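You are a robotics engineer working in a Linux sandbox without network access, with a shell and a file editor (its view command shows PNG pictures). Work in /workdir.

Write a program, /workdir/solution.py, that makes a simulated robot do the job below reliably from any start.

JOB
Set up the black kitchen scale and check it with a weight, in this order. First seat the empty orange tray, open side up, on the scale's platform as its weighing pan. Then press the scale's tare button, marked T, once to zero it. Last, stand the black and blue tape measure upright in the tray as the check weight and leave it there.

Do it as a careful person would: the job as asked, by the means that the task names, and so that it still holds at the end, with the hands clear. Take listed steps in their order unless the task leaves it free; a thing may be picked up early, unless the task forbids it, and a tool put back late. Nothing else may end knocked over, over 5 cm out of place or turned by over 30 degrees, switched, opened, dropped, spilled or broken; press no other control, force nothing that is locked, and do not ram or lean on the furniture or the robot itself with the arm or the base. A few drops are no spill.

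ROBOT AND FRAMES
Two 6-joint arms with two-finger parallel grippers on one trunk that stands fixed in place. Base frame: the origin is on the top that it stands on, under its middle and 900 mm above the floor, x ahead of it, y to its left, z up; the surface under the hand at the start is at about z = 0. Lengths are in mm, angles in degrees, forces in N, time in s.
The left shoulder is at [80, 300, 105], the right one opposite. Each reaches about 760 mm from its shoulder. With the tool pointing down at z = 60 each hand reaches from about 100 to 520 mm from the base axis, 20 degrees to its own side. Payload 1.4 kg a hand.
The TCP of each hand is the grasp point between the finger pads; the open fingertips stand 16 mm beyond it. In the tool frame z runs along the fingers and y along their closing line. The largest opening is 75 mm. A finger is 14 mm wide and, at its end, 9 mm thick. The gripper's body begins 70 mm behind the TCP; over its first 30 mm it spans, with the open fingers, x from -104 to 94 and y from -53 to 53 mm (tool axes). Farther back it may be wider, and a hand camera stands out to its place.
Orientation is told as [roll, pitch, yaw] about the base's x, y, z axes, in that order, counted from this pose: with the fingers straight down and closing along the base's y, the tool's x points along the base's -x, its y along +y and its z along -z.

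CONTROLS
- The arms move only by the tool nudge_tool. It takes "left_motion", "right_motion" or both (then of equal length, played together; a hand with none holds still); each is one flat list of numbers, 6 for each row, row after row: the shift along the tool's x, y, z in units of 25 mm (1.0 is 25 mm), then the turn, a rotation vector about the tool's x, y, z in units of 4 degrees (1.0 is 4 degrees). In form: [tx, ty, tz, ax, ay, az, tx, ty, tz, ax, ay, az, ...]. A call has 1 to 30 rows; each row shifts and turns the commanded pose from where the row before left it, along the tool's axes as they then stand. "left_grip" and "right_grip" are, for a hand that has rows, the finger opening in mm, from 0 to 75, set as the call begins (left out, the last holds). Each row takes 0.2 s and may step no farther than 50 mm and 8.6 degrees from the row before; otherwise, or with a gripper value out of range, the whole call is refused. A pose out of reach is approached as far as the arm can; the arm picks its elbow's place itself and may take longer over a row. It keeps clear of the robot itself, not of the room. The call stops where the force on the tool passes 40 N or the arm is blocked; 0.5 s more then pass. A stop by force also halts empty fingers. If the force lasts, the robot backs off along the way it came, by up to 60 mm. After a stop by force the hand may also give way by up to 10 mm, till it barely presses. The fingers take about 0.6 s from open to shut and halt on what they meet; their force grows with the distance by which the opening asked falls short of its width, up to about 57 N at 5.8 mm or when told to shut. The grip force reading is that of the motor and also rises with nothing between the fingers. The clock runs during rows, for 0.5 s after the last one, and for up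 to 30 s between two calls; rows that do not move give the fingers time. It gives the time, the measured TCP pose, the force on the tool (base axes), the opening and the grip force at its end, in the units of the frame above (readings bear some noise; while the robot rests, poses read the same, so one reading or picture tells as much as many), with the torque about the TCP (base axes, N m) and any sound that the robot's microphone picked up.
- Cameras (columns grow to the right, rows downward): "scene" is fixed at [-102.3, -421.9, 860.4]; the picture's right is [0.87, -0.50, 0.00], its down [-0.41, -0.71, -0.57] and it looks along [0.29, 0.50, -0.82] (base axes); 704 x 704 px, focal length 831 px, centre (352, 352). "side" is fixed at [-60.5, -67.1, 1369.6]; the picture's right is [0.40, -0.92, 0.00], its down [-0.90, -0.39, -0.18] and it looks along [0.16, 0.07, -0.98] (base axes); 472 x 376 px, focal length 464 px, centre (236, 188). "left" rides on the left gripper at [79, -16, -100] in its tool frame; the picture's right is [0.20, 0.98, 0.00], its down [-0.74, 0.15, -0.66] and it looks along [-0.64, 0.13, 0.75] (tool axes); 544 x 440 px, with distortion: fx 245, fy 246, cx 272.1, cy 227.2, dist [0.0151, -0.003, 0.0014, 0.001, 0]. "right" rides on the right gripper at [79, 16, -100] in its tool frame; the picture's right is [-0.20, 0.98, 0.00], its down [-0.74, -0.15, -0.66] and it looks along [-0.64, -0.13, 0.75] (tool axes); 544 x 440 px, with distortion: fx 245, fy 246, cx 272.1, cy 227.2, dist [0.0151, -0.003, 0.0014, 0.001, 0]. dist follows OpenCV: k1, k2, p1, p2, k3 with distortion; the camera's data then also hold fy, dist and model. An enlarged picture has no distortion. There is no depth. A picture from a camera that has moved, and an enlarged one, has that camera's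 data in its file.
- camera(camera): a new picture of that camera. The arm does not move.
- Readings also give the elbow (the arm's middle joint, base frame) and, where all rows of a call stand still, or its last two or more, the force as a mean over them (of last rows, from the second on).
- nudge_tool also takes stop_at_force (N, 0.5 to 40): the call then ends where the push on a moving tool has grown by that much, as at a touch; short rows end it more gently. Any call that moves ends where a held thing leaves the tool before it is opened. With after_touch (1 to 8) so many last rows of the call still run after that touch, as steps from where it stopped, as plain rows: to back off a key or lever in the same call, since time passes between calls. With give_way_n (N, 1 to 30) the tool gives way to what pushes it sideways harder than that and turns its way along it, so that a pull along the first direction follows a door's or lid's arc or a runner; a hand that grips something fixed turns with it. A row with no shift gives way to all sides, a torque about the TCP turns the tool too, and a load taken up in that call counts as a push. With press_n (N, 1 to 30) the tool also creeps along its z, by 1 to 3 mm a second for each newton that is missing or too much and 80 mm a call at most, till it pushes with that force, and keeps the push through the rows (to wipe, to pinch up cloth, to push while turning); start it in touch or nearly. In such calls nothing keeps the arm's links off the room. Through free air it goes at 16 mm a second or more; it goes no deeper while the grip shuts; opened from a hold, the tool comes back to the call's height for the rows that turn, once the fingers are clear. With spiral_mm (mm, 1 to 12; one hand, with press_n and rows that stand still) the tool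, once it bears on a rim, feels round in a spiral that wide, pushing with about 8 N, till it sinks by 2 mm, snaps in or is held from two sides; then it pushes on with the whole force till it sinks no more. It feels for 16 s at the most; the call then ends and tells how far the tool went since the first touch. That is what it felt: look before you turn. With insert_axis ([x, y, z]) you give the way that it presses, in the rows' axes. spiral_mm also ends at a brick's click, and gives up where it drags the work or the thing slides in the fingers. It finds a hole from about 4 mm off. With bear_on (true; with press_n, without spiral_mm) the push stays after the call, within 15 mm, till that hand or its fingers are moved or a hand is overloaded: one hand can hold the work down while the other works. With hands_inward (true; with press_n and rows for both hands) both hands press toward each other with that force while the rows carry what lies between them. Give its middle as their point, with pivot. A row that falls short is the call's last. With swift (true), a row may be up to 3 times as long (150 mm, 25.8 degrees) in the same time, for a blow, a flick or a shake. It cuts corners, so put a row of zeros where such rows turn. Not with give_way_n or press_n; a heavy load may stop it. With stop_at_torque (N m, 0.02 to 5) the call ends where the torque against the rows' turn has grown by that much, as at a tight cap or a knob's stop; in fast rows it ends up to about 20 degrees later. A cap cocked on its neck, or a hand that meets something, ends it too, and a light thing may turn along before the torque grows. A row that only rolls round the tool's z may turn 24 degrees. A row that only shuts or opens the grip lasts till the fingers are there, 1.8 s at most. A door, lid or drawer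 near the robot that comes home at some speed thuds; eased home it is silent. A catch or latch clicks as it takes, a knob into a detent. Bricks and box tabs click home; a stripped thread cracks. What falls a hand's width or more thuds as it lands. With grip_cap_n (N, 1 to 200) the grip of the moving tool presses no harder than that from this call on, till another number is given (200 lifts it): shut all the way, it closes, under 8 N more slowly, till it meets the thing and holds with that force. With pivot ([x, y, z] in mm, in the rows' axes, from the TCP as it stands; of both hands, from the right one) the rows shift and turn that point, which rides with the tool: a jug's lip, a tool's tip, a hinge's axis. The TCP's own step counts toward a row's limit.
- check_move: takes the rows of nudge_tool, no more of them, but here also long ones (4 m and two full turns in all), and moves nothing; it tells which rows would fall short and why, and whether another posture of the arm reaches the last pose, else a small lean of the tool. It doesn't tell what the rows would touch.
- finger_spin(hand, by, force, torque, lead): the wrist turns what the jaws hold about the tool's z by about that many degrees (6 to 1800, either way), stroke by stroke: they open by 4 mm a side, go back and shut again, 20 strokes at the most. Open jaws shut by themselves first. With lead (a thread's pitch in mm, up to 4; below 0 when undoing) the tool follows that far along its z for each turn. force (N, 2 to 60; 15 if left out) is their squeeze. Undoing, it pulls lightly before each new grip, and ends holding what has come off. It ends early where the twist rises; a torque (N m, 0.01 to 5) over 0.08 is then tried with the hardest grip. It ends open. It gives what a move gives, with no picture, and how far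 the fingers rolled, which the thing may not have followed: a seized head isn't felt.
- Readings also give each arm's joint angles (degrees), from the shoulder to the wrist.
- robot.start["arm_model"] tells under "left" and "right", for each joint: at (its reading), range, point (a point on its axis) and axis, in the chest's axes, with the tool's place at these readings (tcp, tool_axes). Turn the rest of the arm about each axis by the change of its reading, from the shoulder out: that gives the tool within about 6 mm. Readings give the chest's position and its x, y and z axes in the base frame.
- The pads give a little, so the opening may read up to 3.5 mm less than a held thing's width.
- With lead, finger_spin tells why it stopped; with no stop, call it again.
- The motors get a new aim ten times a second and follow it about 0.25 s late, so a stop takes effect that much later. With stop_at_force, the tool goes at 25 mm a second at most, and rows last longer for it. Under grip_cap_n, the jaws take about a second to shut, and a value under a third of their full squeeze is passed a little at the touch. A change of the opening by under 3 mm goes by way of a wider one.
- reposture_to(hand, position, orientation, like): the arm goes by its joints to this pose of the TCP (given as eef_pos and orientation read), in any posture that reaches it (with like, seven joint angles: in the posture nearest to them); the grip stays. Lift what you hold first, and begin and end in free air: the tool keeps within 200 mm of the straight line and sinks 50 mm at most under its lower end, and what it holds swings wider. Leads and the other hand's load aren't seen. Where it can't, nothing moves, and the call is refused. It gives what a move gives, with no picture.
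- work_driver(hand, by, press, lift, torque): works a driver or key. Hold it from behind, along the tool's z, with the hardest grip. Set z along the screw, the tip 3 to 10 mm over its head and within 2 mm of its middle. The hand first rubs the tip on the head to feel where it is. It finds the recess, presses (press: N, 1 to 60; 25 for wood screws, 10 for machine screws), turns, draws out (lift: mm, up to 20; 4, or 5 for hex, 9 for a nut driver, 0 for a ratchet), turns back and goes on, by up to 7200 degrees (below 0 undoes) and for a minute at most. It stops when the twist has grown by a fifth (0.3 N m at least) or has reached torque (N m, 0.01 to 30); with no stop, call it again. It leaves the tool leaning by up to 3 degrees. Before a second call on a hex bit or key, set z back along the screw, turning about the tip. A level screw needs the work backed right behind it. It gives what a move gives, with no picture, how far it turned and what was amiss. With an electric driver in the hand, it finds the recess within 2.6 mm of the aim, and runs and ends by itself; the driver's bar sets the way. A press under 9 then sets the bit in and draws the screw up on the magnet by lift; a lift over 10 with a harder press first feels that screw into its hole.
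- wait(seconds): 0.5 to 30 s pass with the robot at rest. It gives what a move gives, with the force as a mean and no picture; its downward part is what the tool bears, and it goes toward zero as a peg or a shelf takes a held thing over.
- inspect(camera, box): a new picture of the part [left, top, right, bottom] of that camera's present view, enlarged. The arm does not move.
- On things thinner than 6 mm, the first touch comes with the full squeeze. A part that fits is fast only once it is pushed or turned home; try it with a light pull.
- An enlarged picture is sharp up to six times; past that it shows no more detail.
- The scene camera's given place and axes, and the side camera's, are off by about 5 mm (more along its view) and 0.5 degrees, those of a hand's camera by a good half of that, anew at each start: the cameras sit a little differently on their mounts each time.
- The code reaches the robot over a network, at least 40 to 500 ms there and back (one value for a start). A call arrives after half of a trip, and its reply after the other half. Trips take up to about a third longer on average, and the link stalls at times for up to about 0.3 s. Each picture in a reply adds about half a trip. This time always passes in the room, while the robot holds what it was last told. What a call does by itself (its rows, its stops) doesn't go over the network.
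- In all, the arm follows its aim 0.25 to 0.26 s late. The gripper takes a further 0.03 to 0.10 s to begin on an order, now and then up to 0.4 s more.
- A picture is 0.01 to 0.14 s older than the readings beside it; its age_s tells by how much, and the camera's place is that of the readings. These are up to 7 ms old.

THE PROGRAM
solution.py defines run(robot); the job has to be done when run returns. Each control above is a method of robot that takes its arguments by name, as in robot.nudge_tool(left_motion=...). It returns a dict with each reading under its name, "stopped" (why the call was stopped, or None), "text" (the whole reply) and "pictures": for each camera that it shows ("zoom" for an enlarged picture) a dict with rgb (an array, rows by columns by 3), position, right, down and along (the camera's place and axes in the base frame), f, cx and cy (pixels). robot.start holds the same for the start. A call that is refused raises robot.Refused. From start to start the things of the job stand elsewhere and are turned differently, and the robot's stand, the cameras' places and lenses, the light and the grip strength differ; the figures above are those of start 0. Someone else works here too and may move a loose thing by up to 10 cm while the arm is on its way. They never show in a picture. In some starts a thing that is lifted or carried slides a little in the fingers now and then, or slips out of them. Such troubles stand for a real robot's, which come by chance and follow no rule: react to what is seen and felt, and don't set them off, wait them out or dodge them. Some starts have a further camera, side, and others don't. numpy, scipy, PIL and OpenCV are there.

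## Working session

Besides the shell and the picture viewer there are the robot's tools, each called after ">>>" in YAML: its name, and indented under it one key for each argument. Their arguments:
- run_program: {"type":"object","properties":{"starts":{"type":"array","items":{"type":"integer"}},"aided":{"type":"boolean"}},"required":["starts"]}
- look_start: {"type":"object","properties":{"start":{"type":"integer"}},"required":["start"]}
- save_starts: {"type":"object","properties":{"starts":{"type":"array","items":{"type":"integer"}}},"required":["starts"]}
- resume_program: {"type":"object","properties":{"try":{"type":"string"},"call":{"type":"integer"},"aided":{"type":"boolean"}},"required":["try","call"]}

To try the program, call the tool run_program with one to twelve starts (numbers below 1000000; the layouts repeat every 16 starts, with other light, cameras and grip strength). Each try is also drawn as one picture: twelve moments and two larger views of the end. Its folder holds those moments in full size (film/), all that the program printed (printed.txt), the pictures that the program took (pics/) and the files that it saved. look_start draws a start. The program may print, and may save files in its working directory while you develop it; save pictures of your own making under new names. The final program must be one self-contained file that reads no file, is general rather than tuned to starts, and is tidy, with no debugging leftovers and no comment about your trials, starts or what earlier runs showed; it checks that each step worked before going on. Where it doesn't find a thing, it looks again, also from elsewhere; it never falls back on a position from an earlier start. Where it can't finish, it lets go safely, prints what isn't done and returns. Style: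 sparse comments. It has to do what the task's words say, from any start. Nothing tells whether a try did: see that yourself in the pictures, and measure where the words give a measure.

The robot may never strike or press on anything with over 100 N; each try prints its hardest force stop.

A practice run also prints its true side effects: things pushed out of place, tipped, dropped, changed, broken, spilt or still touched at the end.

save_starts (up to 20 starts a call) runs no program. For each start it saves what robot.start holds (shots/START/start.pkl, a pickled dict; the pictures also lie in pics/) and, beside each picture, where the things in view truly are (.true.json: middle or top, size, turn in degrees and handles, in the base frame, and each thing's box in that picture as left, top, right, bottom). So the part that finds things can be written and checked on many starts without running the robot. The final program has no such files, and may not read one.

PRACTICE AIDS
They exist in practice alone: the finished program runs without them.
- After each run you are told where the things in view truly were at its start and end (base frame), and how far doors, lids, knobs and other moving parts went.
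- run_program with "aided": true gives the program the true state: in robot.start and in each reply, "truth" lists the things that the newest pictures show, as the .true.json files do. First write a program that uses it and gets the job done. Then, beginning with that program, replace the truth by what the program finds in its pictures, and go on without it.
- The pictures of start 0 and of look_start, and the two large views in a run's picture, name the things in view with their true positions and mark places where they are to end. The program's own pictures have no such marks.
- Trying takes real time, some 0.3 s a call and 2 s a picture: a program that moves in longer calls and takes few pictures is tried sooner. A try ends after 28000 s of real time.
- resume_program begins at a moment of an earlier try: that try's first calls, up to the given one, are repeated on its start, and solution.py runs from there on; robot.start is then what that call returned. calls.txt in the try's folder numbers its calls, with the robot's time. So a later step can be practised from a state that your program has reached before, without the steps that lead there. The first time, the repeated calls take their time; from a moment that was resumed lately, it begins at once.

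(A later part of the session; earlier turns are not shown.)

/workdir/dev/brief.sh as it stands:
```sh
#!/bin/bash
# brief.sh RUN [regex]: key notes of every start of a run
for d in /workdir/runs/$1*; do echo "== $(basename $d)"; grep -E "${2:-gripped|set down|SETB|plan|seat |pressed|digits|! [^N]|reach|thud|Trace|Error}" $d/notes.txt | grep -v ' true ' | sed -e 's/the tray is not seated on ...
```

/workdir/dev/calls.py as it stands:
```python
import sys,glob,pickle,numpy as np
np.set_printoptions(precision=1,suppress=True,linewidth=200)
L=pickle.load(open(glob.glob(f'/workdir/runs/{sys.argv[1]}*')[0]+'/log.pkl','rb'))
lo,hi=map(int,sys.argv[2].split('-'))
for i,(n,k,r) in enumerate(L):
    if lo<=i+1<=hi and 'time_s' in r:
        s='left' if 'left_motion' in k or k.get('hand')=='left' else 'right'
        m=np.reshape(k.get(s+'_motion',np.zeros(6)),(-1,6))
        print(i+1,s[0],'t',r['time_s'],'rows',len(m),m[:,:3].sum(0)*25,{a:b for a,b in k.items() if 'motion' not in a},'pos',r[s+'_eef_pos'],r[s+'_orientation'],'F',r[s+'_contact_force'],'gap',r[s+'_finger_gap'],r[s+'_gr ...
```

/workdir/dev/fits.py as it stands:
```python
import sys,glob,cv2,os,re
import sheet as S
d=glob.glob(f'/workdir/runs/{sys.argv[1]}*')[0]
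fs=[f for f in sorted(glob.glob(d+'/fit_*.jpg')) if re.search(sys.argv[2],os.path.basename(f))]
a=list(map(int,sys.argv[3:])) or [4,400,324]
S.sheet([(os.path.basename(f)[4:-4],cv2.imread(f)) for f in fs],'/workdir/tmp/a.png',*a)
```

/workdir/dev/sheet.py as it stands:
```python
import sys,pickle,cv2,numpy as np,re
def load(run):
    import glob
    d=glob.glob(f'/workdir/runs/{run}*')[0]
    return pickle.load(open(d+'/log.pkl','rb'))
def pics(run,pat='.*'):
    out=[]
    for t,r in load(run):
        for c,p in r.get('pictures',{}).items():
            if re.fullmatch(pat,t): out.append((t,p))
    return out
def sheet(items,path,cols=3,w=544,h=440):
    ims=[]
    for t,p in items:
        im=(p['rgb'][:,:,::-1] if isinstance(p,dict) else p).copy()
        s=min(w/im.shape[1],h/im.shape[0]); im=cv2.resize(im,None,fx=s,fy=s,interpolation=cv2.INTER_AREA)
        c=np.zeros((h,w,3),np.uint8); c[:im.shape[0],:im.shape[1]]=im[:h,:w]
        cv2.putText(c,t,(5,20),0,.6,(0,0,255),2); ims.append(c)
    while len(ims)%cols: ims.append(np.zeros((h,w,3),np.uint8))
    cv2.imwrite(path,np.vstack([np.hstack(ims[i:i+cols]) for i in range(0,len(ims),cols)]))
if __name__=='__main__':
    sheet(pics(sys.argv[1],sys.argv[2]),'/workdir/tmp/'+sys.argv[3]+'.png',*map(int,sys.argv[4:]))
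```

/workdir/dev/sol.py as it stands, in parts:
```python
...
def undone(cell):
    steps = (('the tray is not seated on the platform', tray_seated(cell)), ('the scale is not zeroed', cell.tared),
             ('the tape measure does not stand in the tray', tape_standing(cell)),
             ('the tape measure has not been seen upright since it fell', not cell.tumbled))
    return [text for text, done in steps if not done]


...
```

>>> run_program:
  starts: [512,513,515,516,519,524]
  aided: true

```text
start 512: the program ran to its end; ended at 288 s after 102 calls; force stops 0; side effects: none; picture: runs/047_start512/film.png
truly, at the start (base frame, mm): printed tray middle [219.0, 134.0, 15.0], turned 7.0 degrees; kitchen scale pan top [498.0, 70.0, 18.0], turned -90.0 degrees; kitchen scale tare button middle [394.0, 15.0, 19.0], slid to -0.0 (shut 0.0, open 2.0); tape measure middle [60.0, -126.0, 33.0], turned 47.0 degrees; dryer heat dial middle [432.0, 300.0, 57.0], turned to 0.0 degrees (shut 0.0, open 180.0); failed print middle [370.0, 303.0, 9.0], turned -90.0 degrees; printed knob middle [350.0, -175.0, 13.0], turned 132.0 degrees; printed block middle [450.0, -250.0, 18.0], turned -90.0 degrees; printed cup middle [450.0, -150.0, 38.0], turned -90.0 degrees; scorched coaster middle [350.0, 215.0, 3.0], turned -82.0 degrees; dryer start button middle [435.0, 430.0, 53.0], slid to -0.0 (shut 0.0, open 2.0); printed cube middle [270.0, -185.0, 10.0], turned 95.0 degrees; glass cleaner bottle middle [480.0, -370.0, 112.0], turned 110.0 degrees; sponge middle [510.0, 198.0, 16.0]; glue stick cap middle [230.0, 230.0, 79.0], turned -90.0 degrees; spool dryer middle [559.0, 360.0, 46.0], turned -90.0 degrees
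truly, at the end (base frame, mm): printed tray middle [500.0, 71.0, 33.0], turned -91.0 degrees; kitchen scale pan top [498.0, 70.0, 18.0], turned -90.0 degrees; tape measure middle [503.0, 70.0, 55.0], turned 134.0 degrees; pair of laser goggles middle [299.0, 414.0, 25.0], turned -86.0 degrees; plywood coaster middle [225.0, 530.0, 3.0], turned -87.0 degrees; clip lever middle [201.0, 287.0, 10.0], turned to -0.0 degrees (shut 0.0, open 35.0); binder clip middle [201.0, 284.0, 5.0], turned 10.0 degrees; glue stick cap middle [230.0, 230.0, 79.0], turned -90.0 degrees; engraver mains cord middle [322.0, 611.0, 21.0]; cleaning cloth middle [298.0, -322.0, 1.0]; glue stick middle [230.0, 230.0, 39.0], turned -90.0 degrees; dryer start button middle [435.0, 430.0, 53.0], slid to -0.0 (shut 0.0, open 2.0); glass cleaner bottle trigger middle [490.0, -399.0, 180.0], turned to -0.0 degrees (shut 0.0, open 20.0); failed print middle [370.0, 303.0, 9.0], turned -90.0 degrees; glass cleaner bottle middle [480.0, -370.0, 112.0], turned 110.0 degrees; dryer heat dial middle [432.0, 300.0, 57.0], turned to 0.0 degrees (shut 0.0, open 180.0)
truly, parts that move: kitchen scale tare button slides from 0 (shut) to 2 (open) mm: -0 at the start, -0 to -0 on the way, -0 at the end; dryer heat dial turns from 0 (shut) to 180 (open) degrees: 0 at the start, 0 to 0 on the way, 0 at the end; dryer start button slides from 0 (shut) to 2 (open) mm: -0 at the start, -0 to -0 on the way, -0 at the end; glass cleaner bottle trigger turns from 0 (shut) to 20 (open) degrees: -0 at the start, -0 to -0 on the way, -0 at the end; clip lever turns from 0 (shut) to 35 (open) degrees: -0 at the start, -0 to -0 on the way, -0 at the end; engraver power switch turns from -12 (shut) to 12 (open) degrees: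 -12 at the start, -12 to -12 on the way, -12 at the end; clip lever turns from 0 (shut) to 35 (open) degrees: -0 at the start, -0 to -0 on the way, -0 at the end; dryer lid turns from 0 (shut) to 100 (open) degrees: -0 at the start, -0 to -0 on the way, -0 at the end
Setback: the tape measure slipped out of the fingers.
Done.

start 513: the program ran to its end; ended at 299 s after 104 calls; force stops 0; side effects: gear white was pushed out of place; picture: runs/047_start513/film.png
truly, at the start (base frame, mm): printed tray middle [240.0, 59.0, 15.0], turned 0.0 degrees; kitchen scale pan top [498.0, 20.0, 18.0], turned -90.0 degrees; kitchen scale tare button middle [394.0, -35.0, 19.0], slid to -0.0 (shut 0.0, open 2.0); tape measure middle [82.0, -82.0, 33.0], turned -35.0 degrees; dryer heat dial middle [432.0, 250.0, 57.0], turned to 0.0 degrees (shut 0.0, open 180.0); dryer start button middle [435.0, 380.0, 53.0], slid to -0.0 (shut 0.0, open 2.0); printed block middle [450.0, -300.0, 18.0], turned -90.0 degrees; failed print middle [370.0, 253.0, 9.0], turned -90.0 degrees; printed knob middle [350.0, -225.0, 13.0], turned 132.0 degrees; printed cup middle [450.0, -200.0, 38.0], turned -90.0 degrees; glass cleaner bottle middle [480.0, -420.0, 112.0], turned 110.0 degrees; spool dryer middle [559.0, 310.0, 46.0], turned -90.0 degrees; cleaning cloth middle [298.0, -372.0, 1.0]; glass cleaner bottle trigger middle [490.0, -449.0, 180.0], turned to -0.0 degrees (shut 0.0, open 20.0); printed cube middle [270.0, -235.0, 10.0], turned 95.0 degrees; pair of laser goggles middle [299.0, 364.0, 25.0], turned -86.0 degrees
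truly, at the end (base frame, mm): printed tray middle [502.0, 20.0, 33.0], turned -90.0 degrees; kitchen scale pan top [498.0, 20.0, 18.0], turned -90.0 degrees; kitchen scale tare button middle [394.0, -35.0, 19.0], slid to -0.0 (shut 0.0, open 2.0); tape measure middle [504.0, 21.0, 55.0], turned -15.0 degrees; plywood coaster middle [225.0, 480.0, 3.0], turned -87.0 degrees; pair of laser goggles middle [299.0, 364.0, 25.0], turned -86.0 degrees; engraver mains cord middle [322.0, 561.0, 21.0]; cleaning cloth middle [298.0, -372.0, 1.0]; clip lever middle [387.0, 449.0, 10.0], turned to -0.0 degrees (shut 0.0, open 35.0); binder clip middle [384.0, 447.0, 5.0], turned -60.0 degrees; clip lever middle [201.0, 237.0, 10.0], turned to -0.0 degrees (shut 0.0, open 35.0); printed cube middle [210.0, -235.0, 10.0], turned 58.0 degrees; glue stick cap middle [230.0, 180.0, 79.0], turned -90.0 degrees; glass cleaner bottle trigger middle [490.0, -449.0, 180.0], turned to -0.0 degrees (shut 0.0, open 20.0); printed cube middle [270.0, -235.0, 10.0], turned 95.0 degrees; glue stick middle [230.0, 180.0, 39.0], turned -90.0 degrees
truly, parts that move: kitchen scale tare button slides from 0 (shut) to 2 (open) mm: -0 at the start, -0 to -0 on the way, -0 at the end; dryer heat dial turns from 0 (shut) to 180 (open) degrees: 0 at the start, 0 to 0 on the way, 0 at the end; dryer start button slides from 0 (shut) to 2 (open) mm: -0 at the start, -0 to -0 on the way, -0 at the end; glass cleaner bottle trigger turns from 0 (shut) to 20 (open) degrees: -0 at the start, -0 to -0 on the way, -0 at the end; engraver power switch turns from -12 (shut) to 12 (open) degrees: -12 at the start, -12 to -12 on the way, -12 at the end; clip lever turns from 0 (shut) to 35 (open) degrees: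 -0 at the start, -0 to -0 on the way, -0 at the end; clip lever turns from 0 (shut) to 35 (open) degrees: -0 at the start, -0 to -0 on the way, -0 at the end; dryer lid turns from 0 (shut) to 100 (open) degrees: -0 at the start, -0 to -0 on the way, -0 at the end
Setback: the tape measure slipped out of the fingers.
Done.

start 515: the program ran to its end; ended at 377 s after 135 calls; force stops 0; side effects: gear white was pushed out of place; bracket red was pushed out of place; picture: runs/047_start515/film.png
truly, at the start (base frame, mm): printed tray middle [240.0, 109.0, 15.0], turned 0.0 degrees; kitchen scale pan top [498.0, 70.0, 18.0], turned -90.0 degrees; kitchen scale tare button middle [394.0, 15.0, 19.0], slid to -0.0 (shut 0.0, open 2.0); tape measure middle [121.0, -117.0, 33.0], turned -158.0 degrees; dryer heat dial middle [432.0, 300.0, 57.0], turned to 0.0 degrees (shut 0.0, open 180.0); failed print middle [370.0, 303.0, 9.0], turned -90.0 degrees; printed knob middle [350.0, -175.0, 13.0], turned 132.0 degrees; printed block middle [450.0, -250.0, 18.0], turned -90.0 degrees; printed cup middle [450.0, -150.0, 38.0], turned -90.0 degrees; dryer start button middle [435.0, 430.0, 53.0], slid to -0.0 (shut 0.0, open 2.0); scorched coaster middle [350.0, 215.0, 3.0], turned -82.0 degrees; printed cube middle [270.0, -185.0, 10.0], turned 95.0 degrees; glass cleaner bottle middle [480.0, -370.0, 112.0], turned 110.0 degrees; lid middle [460.0, -50.0, 94.0], turned -90.0 degrees; glue stick cap middle [230.0, 230.0, 79.0], turned -90.0 degrees; sponge middle [510.0, 198.0, 16.0]
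truly, at the end (base frame, mm): printed tray middle [500.0, 72.0, 33.0], turned -90.0 degrees; kitchen scale pan top [498.0, 70.0, 18.0], turned -90.0 degrees; kitchen scale tare button middle [394.0, 15.0, 19.0], slid to -0.0 (shut 0.0, open 2.0); tape measure middle [486.0, 72.0, 55.0], turned -88.0 degrees; pair of laser goggles middle [299.0, 414.0, 25.0], turned -86.0 degrees; plywood coaster middle [225.0, 530.0, 3.0], turned -87.0 degrees; engraver mains cord middle [322.0, 611.0, 21.0]; clip lever middle [201.0, 287.0, 10.0], turned to -0.0 degrees (shut 0.0, open 35.0); glue stick cap middle [238.0, 241.0, 79.0], turned -96.0 degrees; binder clip middle [201.0, 284.0, 5.0], turned 10.0 degrees; engraver power switch middle [237.0, 705.0, 52.0], turned to -12.0 degrees (shut -12.0, open 12.0); printed gear middle [116.0, 281.0, 4.0], turned -13.0 degrees; clip lever middle [387.0, 499.0, 10.0], turned to -0.0 degrees (shut 0.0, open 35.0); cleaning cloth middle [298.0, -322.0, 1.0]; binder clip middle [384.0, 497.0, 5.0], turned -60.0 degrees; glue stick middle [238.0, 241.0, 39.0], turned -96.0 degrees
truly, parts that move: kitchen scale tare button slides from 0 (shut) to 2 (open) mm: -0 at the start, -0 to -0 on the way, -0 at the end; dryer heat dial turns from 0 (shut) to 180 (open) degrees: 0 at the start, 0 to 0 on the way, 0 at the end; dryer start button slides from 0 (shut) to 2 (open) mm: -0 at the start, -0 to -0 on the way, -0 at the end; glass cleaner bottle trigger turns from 0 (shut) to 20 (open) degrees: -0 at the start, -0 to -0 on the way, -0 at the end; clip lever turns from 0 (shut) to 35 (open) degrees: -0 at the start, -0 to -0 on the way, -0 at the end; engraver power switch turns from -12 (shut) to 12 (open) degrees: -12 at the start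, -12 to -12 on the way, -12 at the end; clip lever turns from 0 (shut) to 35 (open) degrees: -0 at the start, -0 to -0 on the way, -0 at the end; clip lever turns from 0 (shut) to 35 (open) degrees: -0 at the start, -0 to -0 on the way, -0 at the end
Setback: the tape measure slipped out of the fingers.
Done.

start 516: the program ran to its end; ended at 251 s after 96 calls; force stops 0; side effects: none; picture: runs/047_start516/film.png
truly, at the start (base frame, mm): printed tray middle [190.0, 109.0, 15.0], turned 0.0 degrees; kitchen scale pan top [448.0, 70.0, 18.0], turned -90.0 degrees; kitchen scale tare button middle [344.0, 15.0, 19.0], slid to -0.0 (shut 0.0, open 2.0); tape measure middle [26.0, -139.0, 33.0], turned -18.0 degrees; dryer heat dial middle [382.0, 300.0, 57.0], turned to 0.0 degrees (shut 0.0, open 180.0); printed block middle [400.0, -250.0, 18.0], turned -90.0 degrees; printed cup middle [400.0, -150.0, 38.0], turned -90.0 degrees; failed print middle [320.0, 303.0, 9.0], turned -90.0 degrees; printed knob middle [300.0, -175.0, 13.0], turned 132.0 degrees; glass cleaner bottle middle [430.0, -370.0, 112.0], turned 110.0 degrees; dryer lid middle [533.0, 360.0, 98.0], turned to -0.0 degrees (shut 0.0, open 100.0); dryer start button middle [385.0, 430.0, 53.0], slid to -0.0 (shut 0.0, open 2.0); spool dryer middle [509.0, 360.0, 46.0], turned -90.0 degrees; sponge middle [460.0, 198.0, 16.0]; lid middle [410.0, -50.0, 94.0], turned -90.0 degrees; scorched coaster middle [300.0, 215.0, 3.0], turned -82.0 degrees
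truly, at the end (base frame, mm): printed tray middle [449.0, 73.0, 33.0], turned -90.0 degrees; kitchen scale pan top [448.0, 70.0, 18.0], turned -90.0 degrees; kitchen scale tare button middle [344.0, 15.0, 19.0], slid to -0.0 (shut 0.0, open 2.0); tape measure middle [454.0, 73.0, 55.0], turned -133.0 degrees; pair of laser goggles middle [249.0, 414.0, 25.0], turned -86.0 degrees; plywood coaster middle [175.0, 530.0, 3.0], turned -87.0 degrees; engraver mains cord middle [272.0, 611.0, 21.0]; cleaning cloth middle [248.0, -322.0, 1.0]; clip lever middle [337.0, 499.0, 10.0], turned to -0.0 degrees (shut 0.0, open 35.0); binder clip middle [334.0, 497.0, 5.0], turned -60.0 degrees; dryer start button middle [385.0, 430.0, 53.0], slid to -0.0 (shut 0.0, open 2.0); clip lever middle [151.0, 287.0, 10.0], turned to -0.0 degrees (shut 0.0, open 35.0); glue stick cap middle [180.0, 230.0, 79.0], turned -90.0 degrees; binder clip middle [151.0, 284.0, 5.0], turned 10.0 degrees; glass cleaner bottle middle [430.0, -370.0, 112.0], turned 110.0 degrees; glue stick middle [180.0, 230.0, 39.0], turned -90.0 degrees
truly, parts that move: kitchen scale tare button slides from 0 (shut) to 2 (open) mm: -0 at the start, -0 to -0 on the way, -0 at the end; dryer heat dial turns from 0 (shut) to 180 (open) degrees: 0 at the start, 0 to 0 on the way, 0 at the end; dryer lid turns from 0 (shut) to 100 (open) degrees: -0 at the start, -0 to -0 on the way, -0 at the end; dryer start button slides from 0 (shut) to 2 (open) mm: -0 at the start, -0 to -0 on the way, -0 at the end; clip lever turns from 0 (shut) to 35 (open) degrees: -0 at the start, -0 to -0 on the way, -0 at the end; clip lever turns from 0 (shut) to 35 (open) degrees: -0 at the start, -0 to -0 on the way, -0 at the end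; engraver power switch turns from -12 (shut) to 12 (open) degrees: -12 at the start, -12 to -12 on the way, -12 at the end; clip lever turns from 0 (shut) to 35 (open) degrees: -0 at the start, -0 to -0 on the way, -0 at the end
Setback: the tape measure slipped out of the fingers.
Done.

start 519: the program ran to its end; ended at 234 s after 88 calls; force stops 0; side effects: none; picture: runs/047_start519/film.png
truly, at the start (base frame, mm): printed tray middle [212.0, -369.0, 15.0], turned -177.0 degrees; kitchen scale pan top [498.0, -430.0, 18.0], turned -90.0 degrees; kitchen scale tare button middle [394.0, -485.0, 19.0], slid to -0.0 (shut 0.0, open 2.0); tape measure middle [-10.0, -550.0, 33.0], turned 166.0 degrees; engraver start button middle [238.0, 270.0, 53.0], slid to -0.0 (shut 0.0, open 2.0); printed bracket middle [220.0, -545.0, 20.0], turned -16.0 degrees; laser head middle [441.0, 265.0, 147.0], slid to -0.0 (shut 0.0, open 310.0); engraver power switch middle [237.0, 205.0, 52.0], turned to -12.0 degrees (shut -12.0, open 12.0); printed gear middle [220.0, -475.0, 4.0], turned -90.0 degrees; sanding block middle [240.0, -620.0, 15.0], turned -10.0 degrees; printed cube middle [210.0, -685.0, 10.0], turned 58.0 degrees; printed gear middle [295.0, -490.0, 4.0], turned -53.0 degrees; printed bracket middle [325.0, -565.0, 20.0], turned 21.0 degrees; engraver gantry middle [452.0, 436.0, 117.0], slid to -0.0 (shut -80.0, open 110.0); printed cube middle [270.0, -685.0, 10.0], turned 95.0 degrees; engraver mains cord middle [322.0, 111.0, 21.0]
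truly, at the end (base frame, mm): printed tray middle [497.0, -429.0, 33.0], turned 90.0 degrees; kitchen scale pan top [498.0, -430.0, 18.0], turned -90.0 degrees; kitchen scale tare button middle [394.0, -485.0, 19.0], slid to -0.0 (shut 0.0, open 2.0); tape measure middle [498.0, -424.0, 55.0], turned 16.0 degrees; printed gear middle [220.0, -475.0, 4.0], turned -90.0 degrees; printed bracket middle [220.0, -545.0, 20.0], turned -16.0 degrees; printed gear middle [295.0, -490.0, 4.0], turned -53.0 degrees; glue stick cap middle [230.0, -270.0, 79.0], turned -90.0 degrees; sanding block middle [240.0, -620.0, 15.0], turned -10.0 degrees; engraver start button middle [238.0, 270.0, 53.0], slid to -0.0 (shut 0.0, open 2.0); printed bracket middle [325.0, -565.0, 20.0], turned 21.0 degrees; glue stick middle [230.0, -270.0, 39.0], turned -90.0 degrees; printed cube middle [210.0, -685.0, 10.0], turned 58.0 degrees; engraver gantry middle [452.0, 436.0, 117.0], slid to -0.0 (shut -80.0, open 110.0); printed cube middle [270.0, -685.0, 10.0], turned 95.0 degrees; engraver power switch middle [237.0, 205.0, 52.0], turned to -12.0 degrees (shut -12.0, open 12.0)
truly, parts that move: kitchen scale tare button slides from 0 (shut) to 2 (open) mm: -0 at the start, -0 to -0 on the way, -0 at the end; engraver start button slides from 0 (shut) to 2 (open) mm: -0 at the start, -0 to -0 on the way, -0 at the end; laser head slides from 0 (shut) to 310 (open) mm: -0 at the start, -0 to -0 on the way, -0 at the end; engraver power switch turns from -12 (shut) to 12 (open) degrees: -12 at the start, -12 to -12 on the way, -12 at the end; engraver gantry slides from -80 (shut) to 110 (open) mm: -0 at the start, -0 to -0 on the way, -0 at the end; dryer heat dial turns from 0 (shut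) to 180 (open) degrees: 0 at the start, 0 to 0 on the way, 0 at the end; clip lever turns from 0 (shut) to 35 (open) degrees: -0 at the start, -0 to -0 on the way, -0 at the end; middle left small parts cabinet drawer slides from 0 (shut) to 125 (open) mm: 0 at the start, 0 to 0 on the way, 0 at the end
Setback: the tape measure slipped out of the fingers.
Done.

start 524: the program ran to its end; ended at 504 s after 242 calls; force stops 0; side effects: none; picture: runs/047_start524/film.png
truly, at the start (base frame, mm): printed tray middle [240.0, 159.0, 15.0], turned 0.0 degrees; kitchen scale pan top [498.0, 120.0, 18.0], turned -90.0 degrees; kitchen scale tare button middle [394.0, 65.0, 19.0], slid to -0.0 (shut 0.0, open 2.0); tape measure middle [25.0, 124.0, 33.0], turned -41.0 degrees; dryer heat dial middle [432.0, 350.0, 57.0], turned to 0.0 degrees (shut 0.0, open 180.0); failed print middle [370.0, 353.0, 9.0], turned -90.0 degrees; scorched coaster middle [350.0, 265.0, 3.0], turned -82.0 degrees; cleaning cloth middle [298.0, -272.0, 1.0]; sponge middle [510.0, 248.0, 16.0]; glue stick cap middle [230.0, 280.0, 79.0], turned -90.0 degrees; glass cleaner bottle middle [480.0, -320.0, 112.0], turned 110.0 degrees; glue stick middle [230.0, 280.0, 39.0], turned -90.0 degrees; dryer start button middle [435.0, 480.0, 53.0], slid to -0.0 (shut 0.0, open 2.0); printed cube middle [270.0, -135.0, 10.0], turned 95.0 degrees; spool dryer middle [559.0, 410.0, 46.0], turned -90.0 degrees; printed block middle [450.0, -200.0, 18.0], turned -90.0 degrees
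truly, at the end (base frame, mm): printed tray middle [500.0, 117.0, 33.0], turned -89.0 degrees; kitchen scale pan top [498.0, 120.0, 18.0], turned -90.0 degrees; kitchen scale tare button middle [394.0, 65.0, 19.0], slid to -0.0 (shut 0.0, open 2.0); tape measure middle [505.0, 116.0, 55.0], turned 16.0 degrees; pair of laser goggles middle [299.0, 464.0, 25.0], turned -86.0 degrees; glue stick cap middle [230.0, 280.0, 79.0], turned -90.0 degrees; clip lever middle [201.0, 337.0, 10.0], turned to -0.0 degrees (shut 0.0, open 35.0); plywood coaster middle [225.0, 580.0, 3.0], turned -87.0 degrees; binder clip middle [201.0, 334.0, 5.0], turned 10.0 degrees; glue stick middle [230.0, 280.0, 39.0], turned -90.0 degrees; failed print middle [370.0, 353.0, 9.0], turned -90.0 degrees; dryer start button middle [435.0, 480.0, 53.0], slid to -0.0 (shut 0.0, open 2.0); clip lever middle [387.0, 549.0, 10.0], turned to -0.0 degrees (shut 0.0, open 35.0); binder clip middle [384.0, 547.0, 5.0], turned -60.0 degrees; engraver mains cord middle [322.0, 661.0, 21.0]; dryer heat dial middle [432.0, 350.0, 57.0], turned to 0.0 degrees (shut 0.0, open 180.0)
truly, parts that move: kitchen scale tare button slides from 0 (shut) to 2 (open) mm: -0 at the start, -0 to -0 on the way, -0 at the end; dryer heat dial turns from 0 (shut) to 180 (open) degrees: 0 at the start, 0 to 0 on the way, 0 at the end; dryer start button slides from 0 (shut) to 2 (open) mm: -0 at the start, -0 to -0 on the way, -0 at the end; clip lever turns from 0 (shut) to 35 (open) degrees: -0 at the start, -0 to -0 on the way, -0 at the end; clip lever turns from 0 (shut) to 35 (open) degrees: -0 at the start, -0 to -0 on the way, -0 at the end; clip lever turns from 0 (shut) to 35 (open) degrees: -0 at the start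, -0 to -0 on the way, -0 at the end; dryer lid turns from 0 (shut) to 100 (open) degrees: -0 at the start, -0 to -0 on the way, -0 at the end; glass cleaner bottle trigger turns from 0 (shut) to 20 (open) degrees: -0 at the start, -0 to -0 on the way, -0 at the end
Setback: the tray no longer sits on the platform.
Setback: the scale is not where it was.
Setback: the scale is not where it was.
Setback: the scale is not where it was.
Setback: the scale is not where it was.
Setback: the tray slipped out of the fingers.
Setback: the tape measure slipped out of the fingers.
Setback: the tape measure slipped out of the fingers.
Done.
```

```bash
cd /workdir/dev; cat t_506.py; for s in 513 515; do python3 t_506.py 047_start$s | cut -c1-200 | head -20; done; ./brief.sh 047_start51 'DROP|gripped|set down|SETB|plan .*tape|seat |! [^N]'
```

```text
from t_plan import *
L=pickle.load(open(f'../runs/{sys.argv[1]}/log.pkl','rb'))
last={}
for i,(n,k,r) in enumerate(L):
    if 'truth' in r and r.get('pictures'):
        th=r['truth']['things'] if isinstance(r['truth'],dict) else r['truth']
        for o in th:
            if any(w in o['name'] for w in ('gear','bracket','tray','sanding','coaster','glue stick','cube')):
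                c=np.array(o['centre'],float); key=next((kk for kk in last if kk[0]==o['name'] and np.linalg.norm(last[kk][0]-c)<45),None)
                v=(c,o.get('yaw'),o.get('tilt'))
                if key is None: key=(o['name'],len(last)); print(i+1,'new',o['name'],v,o.get('size'))
                elif np.linalg.norm(last[key][0]-c)>0.5 or last[key][1]!=v[1]: print(i+1,'  moved',o['name'],v)
                last[key]=v
1 new printed tray (array([240.,  59.,  15.]), 0.0, 0) [150.0, 110.0, 30.0]
1 new printed cube (array([ 270., -235.,   10.]), 95.0, 0) [20.0, 20.0, 20.0]
4 new plywood coaster (array([225., 480.,   3.]), -87.0, 0) [90.0, 90.0, 6.0]
4 new printed cube (array([ 210., -235.,   10.]), 58.0, 0) [20.0, 20.0, 20.0]
4 new glue stick cap (array([230., 180.,  79.]), -90.0, 0) [26.0, 26.0, 26.0]
16 new printed gear (array([295., -40.,   4.]), -53.0, 0) [52.0, 51.0, 8.0]
16 new scorched coaster (array([350., 165.,   3.]), -82.0, 0) [90.0, 90.0, 6.0]
16 new printed bracket (array([ 325., -115.,   20.]), 21.0, 0) [58.0, 38.0, 40.0]
16 new printed gear (array([220., -25.,   4.]), -90.0, 0) [52.0, 51.0, 8.0]
16 new glue stick (array([230., 180.,  39.]), -90.0, 0) [24.0, 24.0, 78.0]
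18 new printed bracket (array([220., -95.,  20.]), -16.0, 0) [58.0, 38.0, 40.0]
18 new sanding block (array([ 240., -170.,   15.]), -10.0, 0) [110.0, 62.0, 30.0]
25 new printed tray (array([241.,  59.,  71.]), 0.0, 0) [150.0, 110.0, 30.0]
29 new printed tray (array([497.,  28.,  76.]), -90.0, 2) [150.0, 110.0, 30.0]
38   moved printed tray (array([500.,  21.,  33.]), -90.0, 0)
70 new printed gear (array([267.,   2.,   8.]), -117.0, 9) [52.0, 51.0, 8.0]
94   moved printed tray (array([502.,  20.,  33.]), -90.0, 0)
1 new printed tray (array([240., 109.,  15.]), 0.0, 0) [150.0, 110.0, 30.0]
1 new scorched coaster (array([350., 215.,   3.]), -82.0, 0) [90.0, 90.0, 6.0]
1 new printed cube (array([ 270., -185.,   10.]), 95.0, 0) [20.0, 20.0, 20.0]
1 new glue stick cap (array([230., 230.,  79.]), -90.0, 0) [26.0, 26.0, 26.0]
4 new plywood coaster (array([225., 530.,   3.]), -87.0, 0) [90.0, 90.0, 6.0]
4 new glue stick (array([230., 230.,  39.]), -90.0, 0) [24.0, 24.0, 78.0]
16 new printed gear (array([295.,  10.,   4.]), -53.0, 0) [52.0, 51.0, 8.0]
16 new printed bracket (array([325., -65.,  20.]), 21.0, 0) [58.0, 38.0, 40.0]
16 new printed gear (array([220.,  25.,   4.]), -90.0, 0) [52.0, 51.0, 8.0]
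16 new printed bracket (array([220., -45.,  20.]), -16.0, 0) [58.0, 38.0, 40.0]
18 new sanding block (array([ 240., -120.,   15.]), -10.0, 0) [110.0, 62.0, 30.0]
18 new printed cube (array([ 210., -185.,   10.]), 58.0, 0) [20.0, 20.0, 20.0]
25 new printed tray (array([240., 111.,  70.]), 0.0, 0) [150.0, 110.0, 30.0]
25   moved scorched coaster (array([351., 217.,   3.]), -83.0, 0)
29 new printed tray (array([495.,  73.,  75.]), -90.0, 1) [150.0, 110.0, 30.0]
39   moved printed tray (array([498.,  73.,  33.]), -90.0, 0)
69   moved printed bracket (array([197., -61.,  20.]), 19.0, 0)
69   moved sanding block (array([ 241., -123.,   15.]), -8.0, 0)
69   moved glue stick cap (array([238., 241.,  79.]), -96.0, 0)
69   moved glue stick (array([238., 241.,  39.]), -96.0, 0)
== 047_start512
[20] plan left tray 24.74 25.00 hold [ 0. 53. 31.] yaw 180 tilt 10 gap 32.0 seat [14.5 0. 18. ] 90 0
[28] gripped 1.80 [-0.4 52.7 32.9]
[30] seat scale [14.4 -2.6 31.2] 90.43 9.99
[39] set down [2.3 1.2 1.4] [-5.1, 2.0, 0.3]
[54] plan left tape 34.60 25.00 hold [ 0. 0. 42.] yaw 180 tilt 25 gap 68.0 seat [0. 0. 3.] 75 0
[63] gripped 31.60 [ 0.8 1.4 43.9]
[65] DROP [ 82.4 -84.4 59. ] 1.16
[67] SETBACK the tape slipped out of the fingers
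[71] plan left tape 24.98 24.18 hold [ 0. 0. 52.] yaw 180 tilt 35 gap 54.0 seat [0. 0. 3.] 45 0
[79] gripped 31.50 [ 1.1 0.9 52.9]
[88] set down [ 2.6 -1.4 2.4] [3.2, -1.3, 2.2]
== 047_start513
[16] plan left tray 23.14 25.00 hold [ -0. -53. 31.] yaw -0 tilt 20 gap 32.0 seat [14.5 0. 18. ] -90 0
[23] gripped 1.70 [ -0.7 -53.9 30.2]
[33] set down [ 4.6 -0.7 2.6] [5.1, -2.6, 4.2]
[49] plan right tape 33.60 25.00 hold [ 0. 0. 42.] yaw 180 tilt 35 gap 68.0 seat [0. 0. 3.] -75 0
[59] gripped 31.80 [ 0.3 0.1 42.1]
[63] DROP [185. -19.7 64.8] 59.13
[65] SETBACK the tape slipped out of the fingers
[70] plan left tape 34.10 25.00 hold [ 0. 0. 42.] yaw 0 tilt 30 gap 68.0 seat [0. 0. 3.] 75 0
[80] gripped 31.30 [-0.5 -1.3 42. ]
[90] set down [ 2.8 -1.3 3.3] [1.6, -2.1, 5.4]
== 047_start515
[16] plan left tray 24.74 25.00 hold [ -0. -53. 31.] yaw -0 tilt 10 gap 32.0 seat [14.5 0. 18. ] -90 0
[23] gripped 1.70 [ -1.2 -53.6 31.9]
[34] set down [2. 1.3 1.8] [3.4, -2.3, 4.5]
[49] plan left tape 34.60 25.00 hold [ 0. 0. 42.] yaw 0 tilt 25 gap 68.0 seat [0. 0. 3.] 75 0
[57] gripped 31.70 [-0.3 0.5 43.6]
[62] DROP [235.8 5.4 68. ] 67.41
[64] SETBACK the tape slipped out of the fingers
[69] plan right tape -14.06 25.00 hold [ 0. -9. 32.5] yaw -165 tilt 0 gap 75.0 seat [210.6 91.8 17. ] -60 90
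[79] gripped 67.20 [ 0.6 -10.3 34.3]
[86] set down [ 0.1 -0.3 3.2] [1.4, 2.5, 3.3]
[90] plan left tape -31.80 9.61 hold [ -0. -11.6 29.4] yaw 90 tilt 70 gap 75.0 seat [-0. -9.9 7.8] -0 18
[103] gripped 71.30 [ 0.1 -10.4 30.4]
[120] set down [ 4.6 -3.2 1.3] [1.7, -0.9, 2.6]
== 047_start516
[12] plan left tray 24.74 25.00 hold [ -0. -53. 31.] yaw -0 tilt 10 gap 32.0 seat [14.5 0. 18. ] -90 0
[18] gripped 2.00 [ 0.9 -51.3 31. ]
[28] set down [2.1 0.6 3.7] [0.7, -1.0, 4.1]
[43] plan left tape 24.50 23.00 hold [-8. 0. 44.] yaw 0 tilt 20 gap 60.0 seat [0. 0. 3.] 105 0
[52] gripped 31.70 [-8.8 1.5 44.7]
[54] DROP [ 19.7 -149.8 54.5] 40.94
[56] SETBACK the tape slipped out of the fingers
[62] plan right tape 12.74 14.71 hold [ 0. 0. 52.] yaw 180 tilt 35 gap 54.0 seat [0. 0. 3.] -45 0
[74] gripped 31.70 [-1. 2.7 53.5]
[83] set down [ 4.2 3.5 13.3] [2.4, 4.4, 3.3]
== 047_start519
[11] plan right tray 24.74 25.00 hold [ -0. -53. 31.] yaw -0 tilt 10 gap 32.0 seat [14.5 0. 18. ] -90 0
[17] gripped 2.10 [ 0.2 -53.2 30.9]
[27] set down [2. 0.8 3.8] [-2.5, -0.3, 5.0]
[41] plan right tape 35.60 25.00 hold [ 0. 0. 42.] yaw 0 tilt 15 gap 68.0 seat [0. 0. 3.] 105 0
[49] gripped 31.60 [-0.8 -1.5 42.8]
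[53] DROP [ 33.3 -551.7 62.4] 59.20
[55] SETBACK the tape slipped out of the fingers
[60] plan right tape 35.60 25.00 hold [ 0. 0. 42.] yaw 0 tilt 15 gap 68.0 seat [0. 0. 3.] 105 0
[67] gripped 31.60 [ 1.3 0.6 42.1]
[79] set down [-0.4 1. 3.3] [4.8, -2.5, 5.8]
```

```bash
cd /workdir/dev; grep -v "jar\|glue\|mount\|bearing" ../runs/047_start524/notes.txt | sed -e 's/the tray is not seated on the platform/A/; s/the scale is not zeroed/B/; s/the tape measure does not stand in the tray/C/; s/  */ /g' | awk -F'[][]' '$2>=14 && $2<=150' | cut -c1-150
```

```text
[14] true ed tray [240, 159, 15] 0 0 ale pan [498, 120, 18] -90 measure [25, 124, 33] -41 1
[14] hand left tray 1.13 sup 0.99 len 510/0 at [240.1 156.6 0. ] yaw -0.5 lean 0.1
[17] true ed tray [240, 159, 15] 0 0 ale pan [498, 120, 18] -90 measure [25, 124, 33] -41 1
[17] hand left tray 0.49 sup 1.00 len 503/0 at [239.7 157.2 -0. ] yaw -0.4 lean 0.1
[19] gripped 1.80 [ 0.7 -52.4 33. ]
[21] true ed tray [240, 161, 69] 1 0 ale pan [498, 120, 18] -90 measure [25, 124, 33] -41 1
[21] held left tray [ 1.5 2.5 1.9 -0.8 -1. -0.4] gap 1.8 sup 0.95 len 338/0 at [240. 159.5 53.4] yaw 0.1 lean 1.3
[25] true ed tray [495, 117, 70] -90 2 ale pan [498, 120, 18] -90 measure [25, 124, 33] -41 1
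[25] held left tray [ 0.4 -1. 4.2 0.5 -0.1 -0.2] gap 1.8 sup 1.00 len 370/0 at [493.2 114.4 54.3] yaw -90.3 lean 0.3
[25] hand left scale 0.16 sup 0.83 len 160/128 at [479.9 115.8 -0. ] yaw -0.3 lean 0.0
[29] set down [1.3 0.4 1.9] [2.0, -0.5, 2.6]
[34] true ed tray [498, 121, 33] -90 0 ale pan [498, 120, 18] -90 measure [25, 124, 33] -41 1
[34] hand left scale 0.40 sup 0.97 len 404/176 at [480. 116.2 -0. ] yaw -0.3 lean 0.1
[34] hand left tray 1.62 sup 0.98 len 374/0 at [494.6 118.1 18.1] yaw -90.3 lean 0.1
[34] state ['B', 'C'] [0.1 2. 0.1]
[36] true ed tray [488, 119, 33] -90 0 ale pan [498, 120, 18] -90 measure [25, 124, 33] -41 1
[36] hand left scale 0.69 sup 0.90 len 407/152 at [479.4 116. 0. ] yaw -0.7 lean 0.1
[36] hand left tray 0.02 sup 0.92 len 260/0 at [494.6 118. 18. ] yaw -90.4 lean 0.0
[38] true ed tray [469, 115, 33] -90 0 ale pan [498, 120, 18] -90 measure [25, 124, 33] -41 1
[38] hand left scale 0.42 sup 0.87 len 394/148 at [479.3 116.5 -0. ] yaw -1.2 lean 0.1
[38] hand left tray 0.62 sup 0.95 len 294/0 at [467.5 113.4 18. ] yaw -90.6 lean 0.0
[38] SETBACK the tray no longer sits on the platform
[42] true ed tray [469, 115, 33] -90 0 ale pan [498, 120, 18] -90 measure [25, 124, 33] -41 1
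[42] hand left scale 1.12 sup 1.00 len 421/176 at [479.2 116.9 -0.1] yaw -0.9 lean 0.1
[42] hand left tray 1.09 sup 0.99 len 452/0 at [464.8 113.3 18.1] yaw -91.2 lean 0.1
[42] state ['A', 'B', 'C'] [-28.8 -3.9 0.2]
[42] plan left tray 22.71 14.73 hold [ -0. -53. 31.] yaw 180 tilt -5 gap 32.0 seat [14.5 0. 18. ] -90 0
[45] true ed tray [469, 115, 33] -90 0 ale pan [498, 120, 18] -90 measure [25, 124, 33] -41 1
[45] hand left tray 1.25 sup 0.99 len 418/0 at [464. 113.5 18. ] yaw -90.8 lean 0.0
[48] true ed tray [469, 115, 33] -90 0 ale pan [498, 120, 18] -90 measure [25, 124, 33] -41 1
[48] hand left tray 0.43 sup 1.00 len 385/0 at [463.7 112.8 18. ] yaw -90.9 lean 0.0
[50] gripped 1.90 [ -0.5 -53.1 31.4]
[52] true ed tray [468, 116, 67] -90 0 ale pan [498, 120, 18] -90 measure [25, 124, 33] -41 1
[52] held left tray [ 0.1 -0.1 6. 0.3 0.1 0.3] gap 1.9 sup 0.99 len 321/0 at [464.3 113.9 50.4] yaw -90.8 lean 0.4
[54] true ed tray [496, 118, 79] -90 0 ale pan [498, 120, 18] -90 measure [25, 124, 33] -41 1
[54] held left tray [ 0.2 0.4 0.3 0. 0.1 -0. ] gap 1.9 sup 1.00 len 318/0 at [491.5 115.2 60.6] yaw -90.9 lean 0.3
[54] hand left scale 0.64 sup 0.49 len 92/96 at [478.8 117.1 -0. ] yaw -1.0 lean 0.1
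[54] SETBACK the scale is not where it was
[55] true ed tray [497, 118, 78] -90 0 ale pan [498, 120, 18] -90 measure [25, 124, 33] -41 1
[55] held left tray [ 0.2 -0.6 0.2 0.2 0. 0. ] gap 1.9 sup 0.99 len 321/0 at [492.2 114.9 60.6] yaw -91.0 lean 0.5
[55] seat [463.7 112.8 18. ] -90.86 0.04
[57] true ed tray [468, 114, 77] -90 1 ale pan [498, 120, 18] -90 measure [25, 124, 33] -41 1
[57] held left tray [-0.2 0.7 1.2 -0.1 -0.3 -0.1] gap 1.9 sup 1.00 len 323/0 at [463.8 111.2 58.3] yaw -90.8 lean 0.5
[61] set down [-0.8 -0.7 -0.5] [1.6, -1.1, 0.5]
[66] true ed tray [467, 116, 33] -90 0 ale pan [498, 120, 18] -90 measure [25, 124, 33] -41 1
[66] hand left scale 1.03 sup 1.00 len 429/176 at [479.3 118. -0. ] yaw -0.6 lean 0.1
[66] hand left tray 1.05 sup 1.00 len 452/0 at [464. 114.1 18.1] yaw -90.7 lean 0.1
[66] state ['A', 'B', 'C'] [-29.7 -4. 0.2]
[66] plan left tray 22.69 14.69 hold [ -0. -53. 31.] yaw 180 tilt -5 gap 32.0 seat [14.5 0. 18. ] -90 0
[69] true ed tray [467, 116, 33] -90 0 ale pan [498, 120, 18] -90 measure [25, 124, 33] -41 1
[69] hand left tray 1.02 sup 0.99 len 418/0 at [463.5 114.3 18. ] yaw -90.4 lean 0.0
[71] true ed tray [467, 116, 33] -90 0 ale pan [498, 120, 18] -90 measure [25, 124, 33] -41 1
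[71] hand left tray 0.27 sup 1.00 len 404/0 at [463.4 113.7 18. ] yaw -90.5 lean 0.0
[73] gripped 1.80 [ -0.1 -53.6 32.2]
[75] true ed tray [466, 116, 69] -89 0 ale pan [498, 120, 18] -90 measure [25, 124, 33] -41 1
[75] held left tray [ 0. 0.7 3.6 0.4 0.2 -0.2] gap 1.8 sup 0.99 len 320/0 at [463.1 113.4 52.1] yaw -90.2 lean 0.1
[77] true ed tray [495, 120, 79] -90 0 ale pan [498, 120, 18] -90 measure [25, 124, 33] -41 1
[77] held left tray [ 0.2 0.5 -0.2 0.1 0.2 0.1] gap 1.8 sup 1.00 len 319/0 at [491.2 118.4 60.4] yaw -90.9 lean 0.2
[77] hand left scale 0.81 sup 0.49 len 99/94 at [479. 118.1 -0.1] yaw -1.2 lean 0.1
[77] SETBACK the scale is not where it was
[78] true ed tray [496, 120, 79] -90 0 ale pan [498, 120, 18] -90 measure [25, 124, 33] -41 1
[78] held left tray [ 0.1 -1.2 0.5 0.4 0. -0. ] gap 1.8 sup 1.00 len 322/0 at [492.7 118.3 60.3] yaw -90.8 lean 0.5
[78] seat [463.4 113.7 18. ] -90.45 0.04
[80] true ed tray [466, 115, 73] -89 1 ale pan [498, 120, 18] -90 measure [25, 124, 33] -41 1
[80] held left tray [-0.8 0.6 4.7 -0.6 -0.3 -0.1] gap 1.8 sup 0.99 len 351/0 at [462.8 113.6 55. ] yaw -90.2 lean 0.6
[84] set down [-1.1 -1.1 -1.5] [1.5, 0.2, 0.2]
[89] true ed tray [466, 115, 33] -90 0 ale pan [498, 120, 18] -90 measure [25, 124, 33] -41 1
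[89] hand left scale 1.21 sup 1.00 len 424/176 at [481.4 118.7 -0. ] yaw -0.8 lean 0.1
[89] hand left tray 1.05 sup 1.00 len 448/0 at [464.6 114.8 18.1] yaw -90.6 lean 0.1
[89] state ['A', 'B', 'C'] [-31.3 -4.2 0.2]
[89] plan left tray 22.69 14.69 hold [ -0. -53. 31.] yaw 180 tilt -5 gap 32.0 seat [14.5 0. 18. ] -90 0
[92] true ed tray [466, 115, 33] -90 0 ale pan [498, 120, 18] -90 measure [25, 124, 33] -41 1
[92] hand left tray 1.00 sup 0.99 len 422/0 at [464. 114.8 18. ] yaw -90.2 lean 0.0
[94] true ed tray [466, 115, 33] -90 0 ale pan [498, 120, 18] -90 measure [25, 124, 33] -41 1
[94] hand left tray 0.27 sup 1.00 len 394/0 at [464. 114.4 18. ] yaw -90.4 lean 0.0
[96] gripped 1.70 [ 0.7 -52.9 33. ]
[98] true ed tray [465, 116, 69] -89 0 ale pan [498, 120, 18] -90 measure [25, 124, 33] -41 1
[98] held left tray [ 0.6 -0. 3.3 0.2 0.3 -0.1] gap 1.7 sup 0.99 len 326/0 at [463.3 113.8 52.3] yaw -90.2 lean 0.2
[100] true ed tray [497, 118, 78] -90 0 ale pan [498, 120, 18] -90 measure [25, 124, 33] -41 1
[100] held left tray [ 0.1 0. -0.3 0. 0.2 0. ] gap 1.7 sup 0.99 len 321/0 at [495.2 117.6 60.2] yaw -90.8 lean 0.3
[100] hand left scale 0.58 sup 0.47 len 89/93 at [481.1 119. -0. ] yaw -1.2 lean 0.1
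[100] SETBACK the scale is not where it was
[101] true ed tray [497, 118, 78] -90 0 ale pan [498, 120, 18] -90 measure [25, 124, 33] -41 1
[101] held left tray [-0.1 -0.2 0.1 0.1 0.1 -0. ] gap 1.7 sup 0.99 len 321/0 at [495.6 117.7 60.2] yaw -90.8 lean 0.4
[101] seat [464. 114.4 18. ] -90.36 0.03
[103] true ed tray [466, 116, 78] -89 1 ale pan [498, 120, 18] -90 measure [25, 124, 33] -41 1
[103] held left tray [-0.1 0. 0.9 0.1 -0.4 0.1] gap 1.7 sup 0.99 len 325/0 at [465.1 115.2 59.3] yaw -90.5 lean 0.3
[108] set down [-0.1 0.3 -1.9] [1.3, -0.5, -0.4]
[113] true ed tray [465, 116, 33] -89 0 ale pan [498, 120, 18] -90 measure [25, 124, 33] -41 1
[113] hand left scale 0.90 sup 0.99 len 422/176 at [483.5 120.6 -0. ] yaw -0.8 lean 0.1
[113] hand left tray 1.09 sup 0.99 len 449/0 at [465.3 117.1 18.1] yaw -90.3 lean 0.0
[113] state ['A', 'B', 'C'] [-32.6 -3.8 0.2]
[113] plan left tray 22.68 14.66 hold [ -0. -53. 31.] yaw 180 tilt -5 gap 32.0 seat [14.5 0. 18. ] -90 0
[116] true ed tray [465, 116, 33] -89 0 ale pan [498, 120, 18] -90 measure [25, 124, 33] -41 1
[116] hand left tray 0.84 sup 1.00 len 417/0 at [464.9 117.1 18. ] yaw -89.9 lean 0.0
[118] true ed tray [465, 116, 33] -89 0 ale pan [498, 120, 18] -90 measure [25, 124, 33] -41 1
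[118] hand left tray 0.29 sup 1.00 len 396/0 at [464.7 116.4 18. ] yaw -90.0 lean 0.0
[121] gripped 1.80 [ 0. -52.7 29.7]
[123] true ed tray [463, 115, 71] -89 0 ale pan [498, 120, 18] -90 measure [25, 124, 33] -41 1
[123] held left tray [ 0.3 -0.2 2.8 0.3 0.3 0.2] gap 1.8 sup 0.98 len 303/0 at [464.2 115.1 54.9] yaw -90.3 lean 0.4
[125] true ed tray [495, 119, 79] -89 0 ale pan [498, 120, 18] -90 measure [25, 124, 33] -41 1
[125] held left tray [ 0.2 -0. -0.3 0.1 0.2 0.1] gap 1.8 sup 0.97 len 300/0 at [495. 120.2 59.6] yaw -90.7 lean 0.2
[125] hand left scale 0.85 sup 0.46 len 95/88 at [482.9 120.8 -0. ] yaw -1.4 lean 0.1
[125] SETBACK the scale is not where it was
[126] true ed tray [495, 119, 79] -89 0 ale pan [498, 120, 18] -90 measure [25, 124, 33] -41 1
[126] held left tray [ 0.1 -0. 0. 0. 0. 0. ] gap 1.8 sup 0.99 len 301/0 at [495. 120.1 59.6] yaw -90.7 lean 0.1
[126] seat [464.7 116.4 18. ] -90.04 0.03
[128] true ed tray [464, 116, 77] -89 1 ale pan [498, 120, 18] -90 measure [25, 124, 33] -41 1
[128] held left tray [-0.3 -0.1 0.7 0.1 -0.4 -0.1] gap 1.8 sup 0.98 len 306/0 at [464.9 116.6 58.5] yaw -90.1 lean 0.6
[132] set down [-0.1 -1.6 2.8] [-2.4, 0.2, 3.0]
[137] true ed tray [464, 115, 33] -89 0 ale pan [498, 120, 18] -90 measure [25, 124, 33] -41 1
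[137] hand left scale 1.04 sup 0.99 len 414/176 at [484.9 122.2 -0. ] yaw -0.9 lean 0.1
[137] hand left tray 0.98 sup 1.00 len 452/0 at [466. 117.6 18.1] yaw -90.3 lean 0.1
[137] state ['A', 'B', 'C'] [-33.3 -4.9 0.2]
[137] plan left tray 22.68 14.66 hold [ -0. -53. 31.] yaw 180 tilt -5 gap 32.0 seat [14.5 0. 18. ] -90 0
[140] true ed tray [464, 115, 33] -89 0 ale pan [498, 120, 18] -90 measure [25, 124, 33] -41 1
[140] hand left tray 0.94 sup 1.00 len 405/0 at [465.6 117.7 18. ] yaw -89.9 lean 0.0
[140] plan left tray 21.48 14.15 hold [ -0. -53. 31.] yaw 180 tilt -10 gap 32.0 seat [14.5 0. 18. ] -90 0
[142] true ed tray [464, 115, 33] -89 0 ale pan [498, 120, 18] -90 measure [25, 124, 33] -41 1
[142] hand left tray 0.22 sup 1.00 len 427/0 at [465.3 117.9 18. ] yaw -89.9 lean 0.0
[145] true ed tray [464, 115, 33] -89 0 ale pan [498, 120, 18] -90 measure [25, 124, 33] -41 1
[145] hand left tray 0.45 sup 0.99 len 414/0 at [465.8 117.7 17.9] yaw -90.0 lean 0.0
[147] gripped 1.80 [ -0.3 -51.2 30.8]
[149] true ed tray [464, 116, 63] -88 1 ale pan [498, 120, 18] -90 measure [25, 124, 33] -41 1
[149] held left tray [ 0. -2. 9. -0. 0.4 -0. ] gap 1.8 sup 1.00 len 359/0 at [467. 116.9 45.6] yaw -90.0 lean 0.5
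[150] SETBACK the tray slipped out of the fingers
```

```bash
cd /workdir/dev; python3 fits.py 047_start524 'fit_(025|054|125).*hand_scal' 3 544 440; python3 calls.py 047_start516 76-85 | cut -c1-220; grep -h "hand [a-z]* scale" ../runs/04[3-7]*/notes.txt | awk '{print $7}' | sort -n | head -30 | tr '\n' ' '; grep -h "set down" ../runs/0[2-4]*/notes.txt | sed -E 's/.*set down \[ *([-0-9.]+) +([-0-9.]+) +([-0-9.]+) *\].*/\3/' | sort -n | awk '{a[NR]=$1} END{print NR, a[1], a[int(NR*.1)], a[int(NR*.5)], a[int(NR*.9)], a[int(NR*.95)], a[NR-3], a[NR-2], a[NR-1], a[NR]}'
```

```text
76 r t 187.2 rows 6 [  29.1 -125.6  -24.6] {} pos [91.7, -55.9, 123.7] [-2.1, -37.2, 135.2] F [-2.2, -1.7, -5.4] gap 31.7 51.6 
77 r t 189.0 rows 6 [   5.  -131.8   -7.4] {} pos [205.9, 7.5, 129.4] [-0.6, -37.5, 105.5] F [-1.9, -3.4, -3.9] gap 31.7 51.7 
78 r t 190.8 rows 6 [ -43.8 -118.6   26.7] {} pos [321.4, 65.8, 137.3] [0.5, -38.5, 76.1] F [-2.9, -3.1, -3.8] gap 31.8 51.9 
79 r t 192.6 rows 6 [ -62.1 -105.9   41.4] {} pos [450.3, 87.5, 144.5] [1.1, -38.4, 46.4] F [-3.8, -5.1, -6.0] gap 31.1 52.1 
81 r t 194.8 rows 5 [32.2 -8.4 31.6] {} pos [451.6, 79.0, 99.4] [1.6, -37.0, 44.4] F [4.6, 4.9, -1.1] gap 31.1 51.4 
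82 r t 196.2 rows 4 [ 3.5 -1.5  3.5] {} pos [455.5, 80.5, 98.2] [1.3, -38.5, 44.4] F [3.2, 4.7, 1.1] gap 31.1 51.7 
83 r t 197.6 rows 4 [6.8 0.2 1.2] {} pos [455.0, 79.6, 97.3] [1.4, -39.0, 44.5] F [2.4, 4.4, 3.3] gap 31.1 52.3 
84 r t 200.1 rows 4 [0. 0. 0.] {'right_grip': 54.0} pos [454.6, 80.4, 97.5] [1.5, -39.1, 44.5] F [-1.0, -0.2, 0.2] gap 54.3 0.0 
85 r t 201.7 rows 5 [ -1.2   1.3 -49.9] {} pos [431.3, 56.5, 133.7] [1.0, -37.8, 44.5] F [4.6, 4.0, 1.4] gap 54.3 0.0 
0.46 0.47 0.49 0.49 0.62 0.66 0.67 0.68 0.73 0.73 0.75 0.76 0.76 0.76 0.77 0.77 0.77 0.78 0.78 0.78 0.78 0.79 0.79 0.79 0.79 0.80 0.80 0.80 0.80 0.80 192 -5.8 0.1 2.7 8.4 10.8 16.2 21.7 21.9 22.9
```

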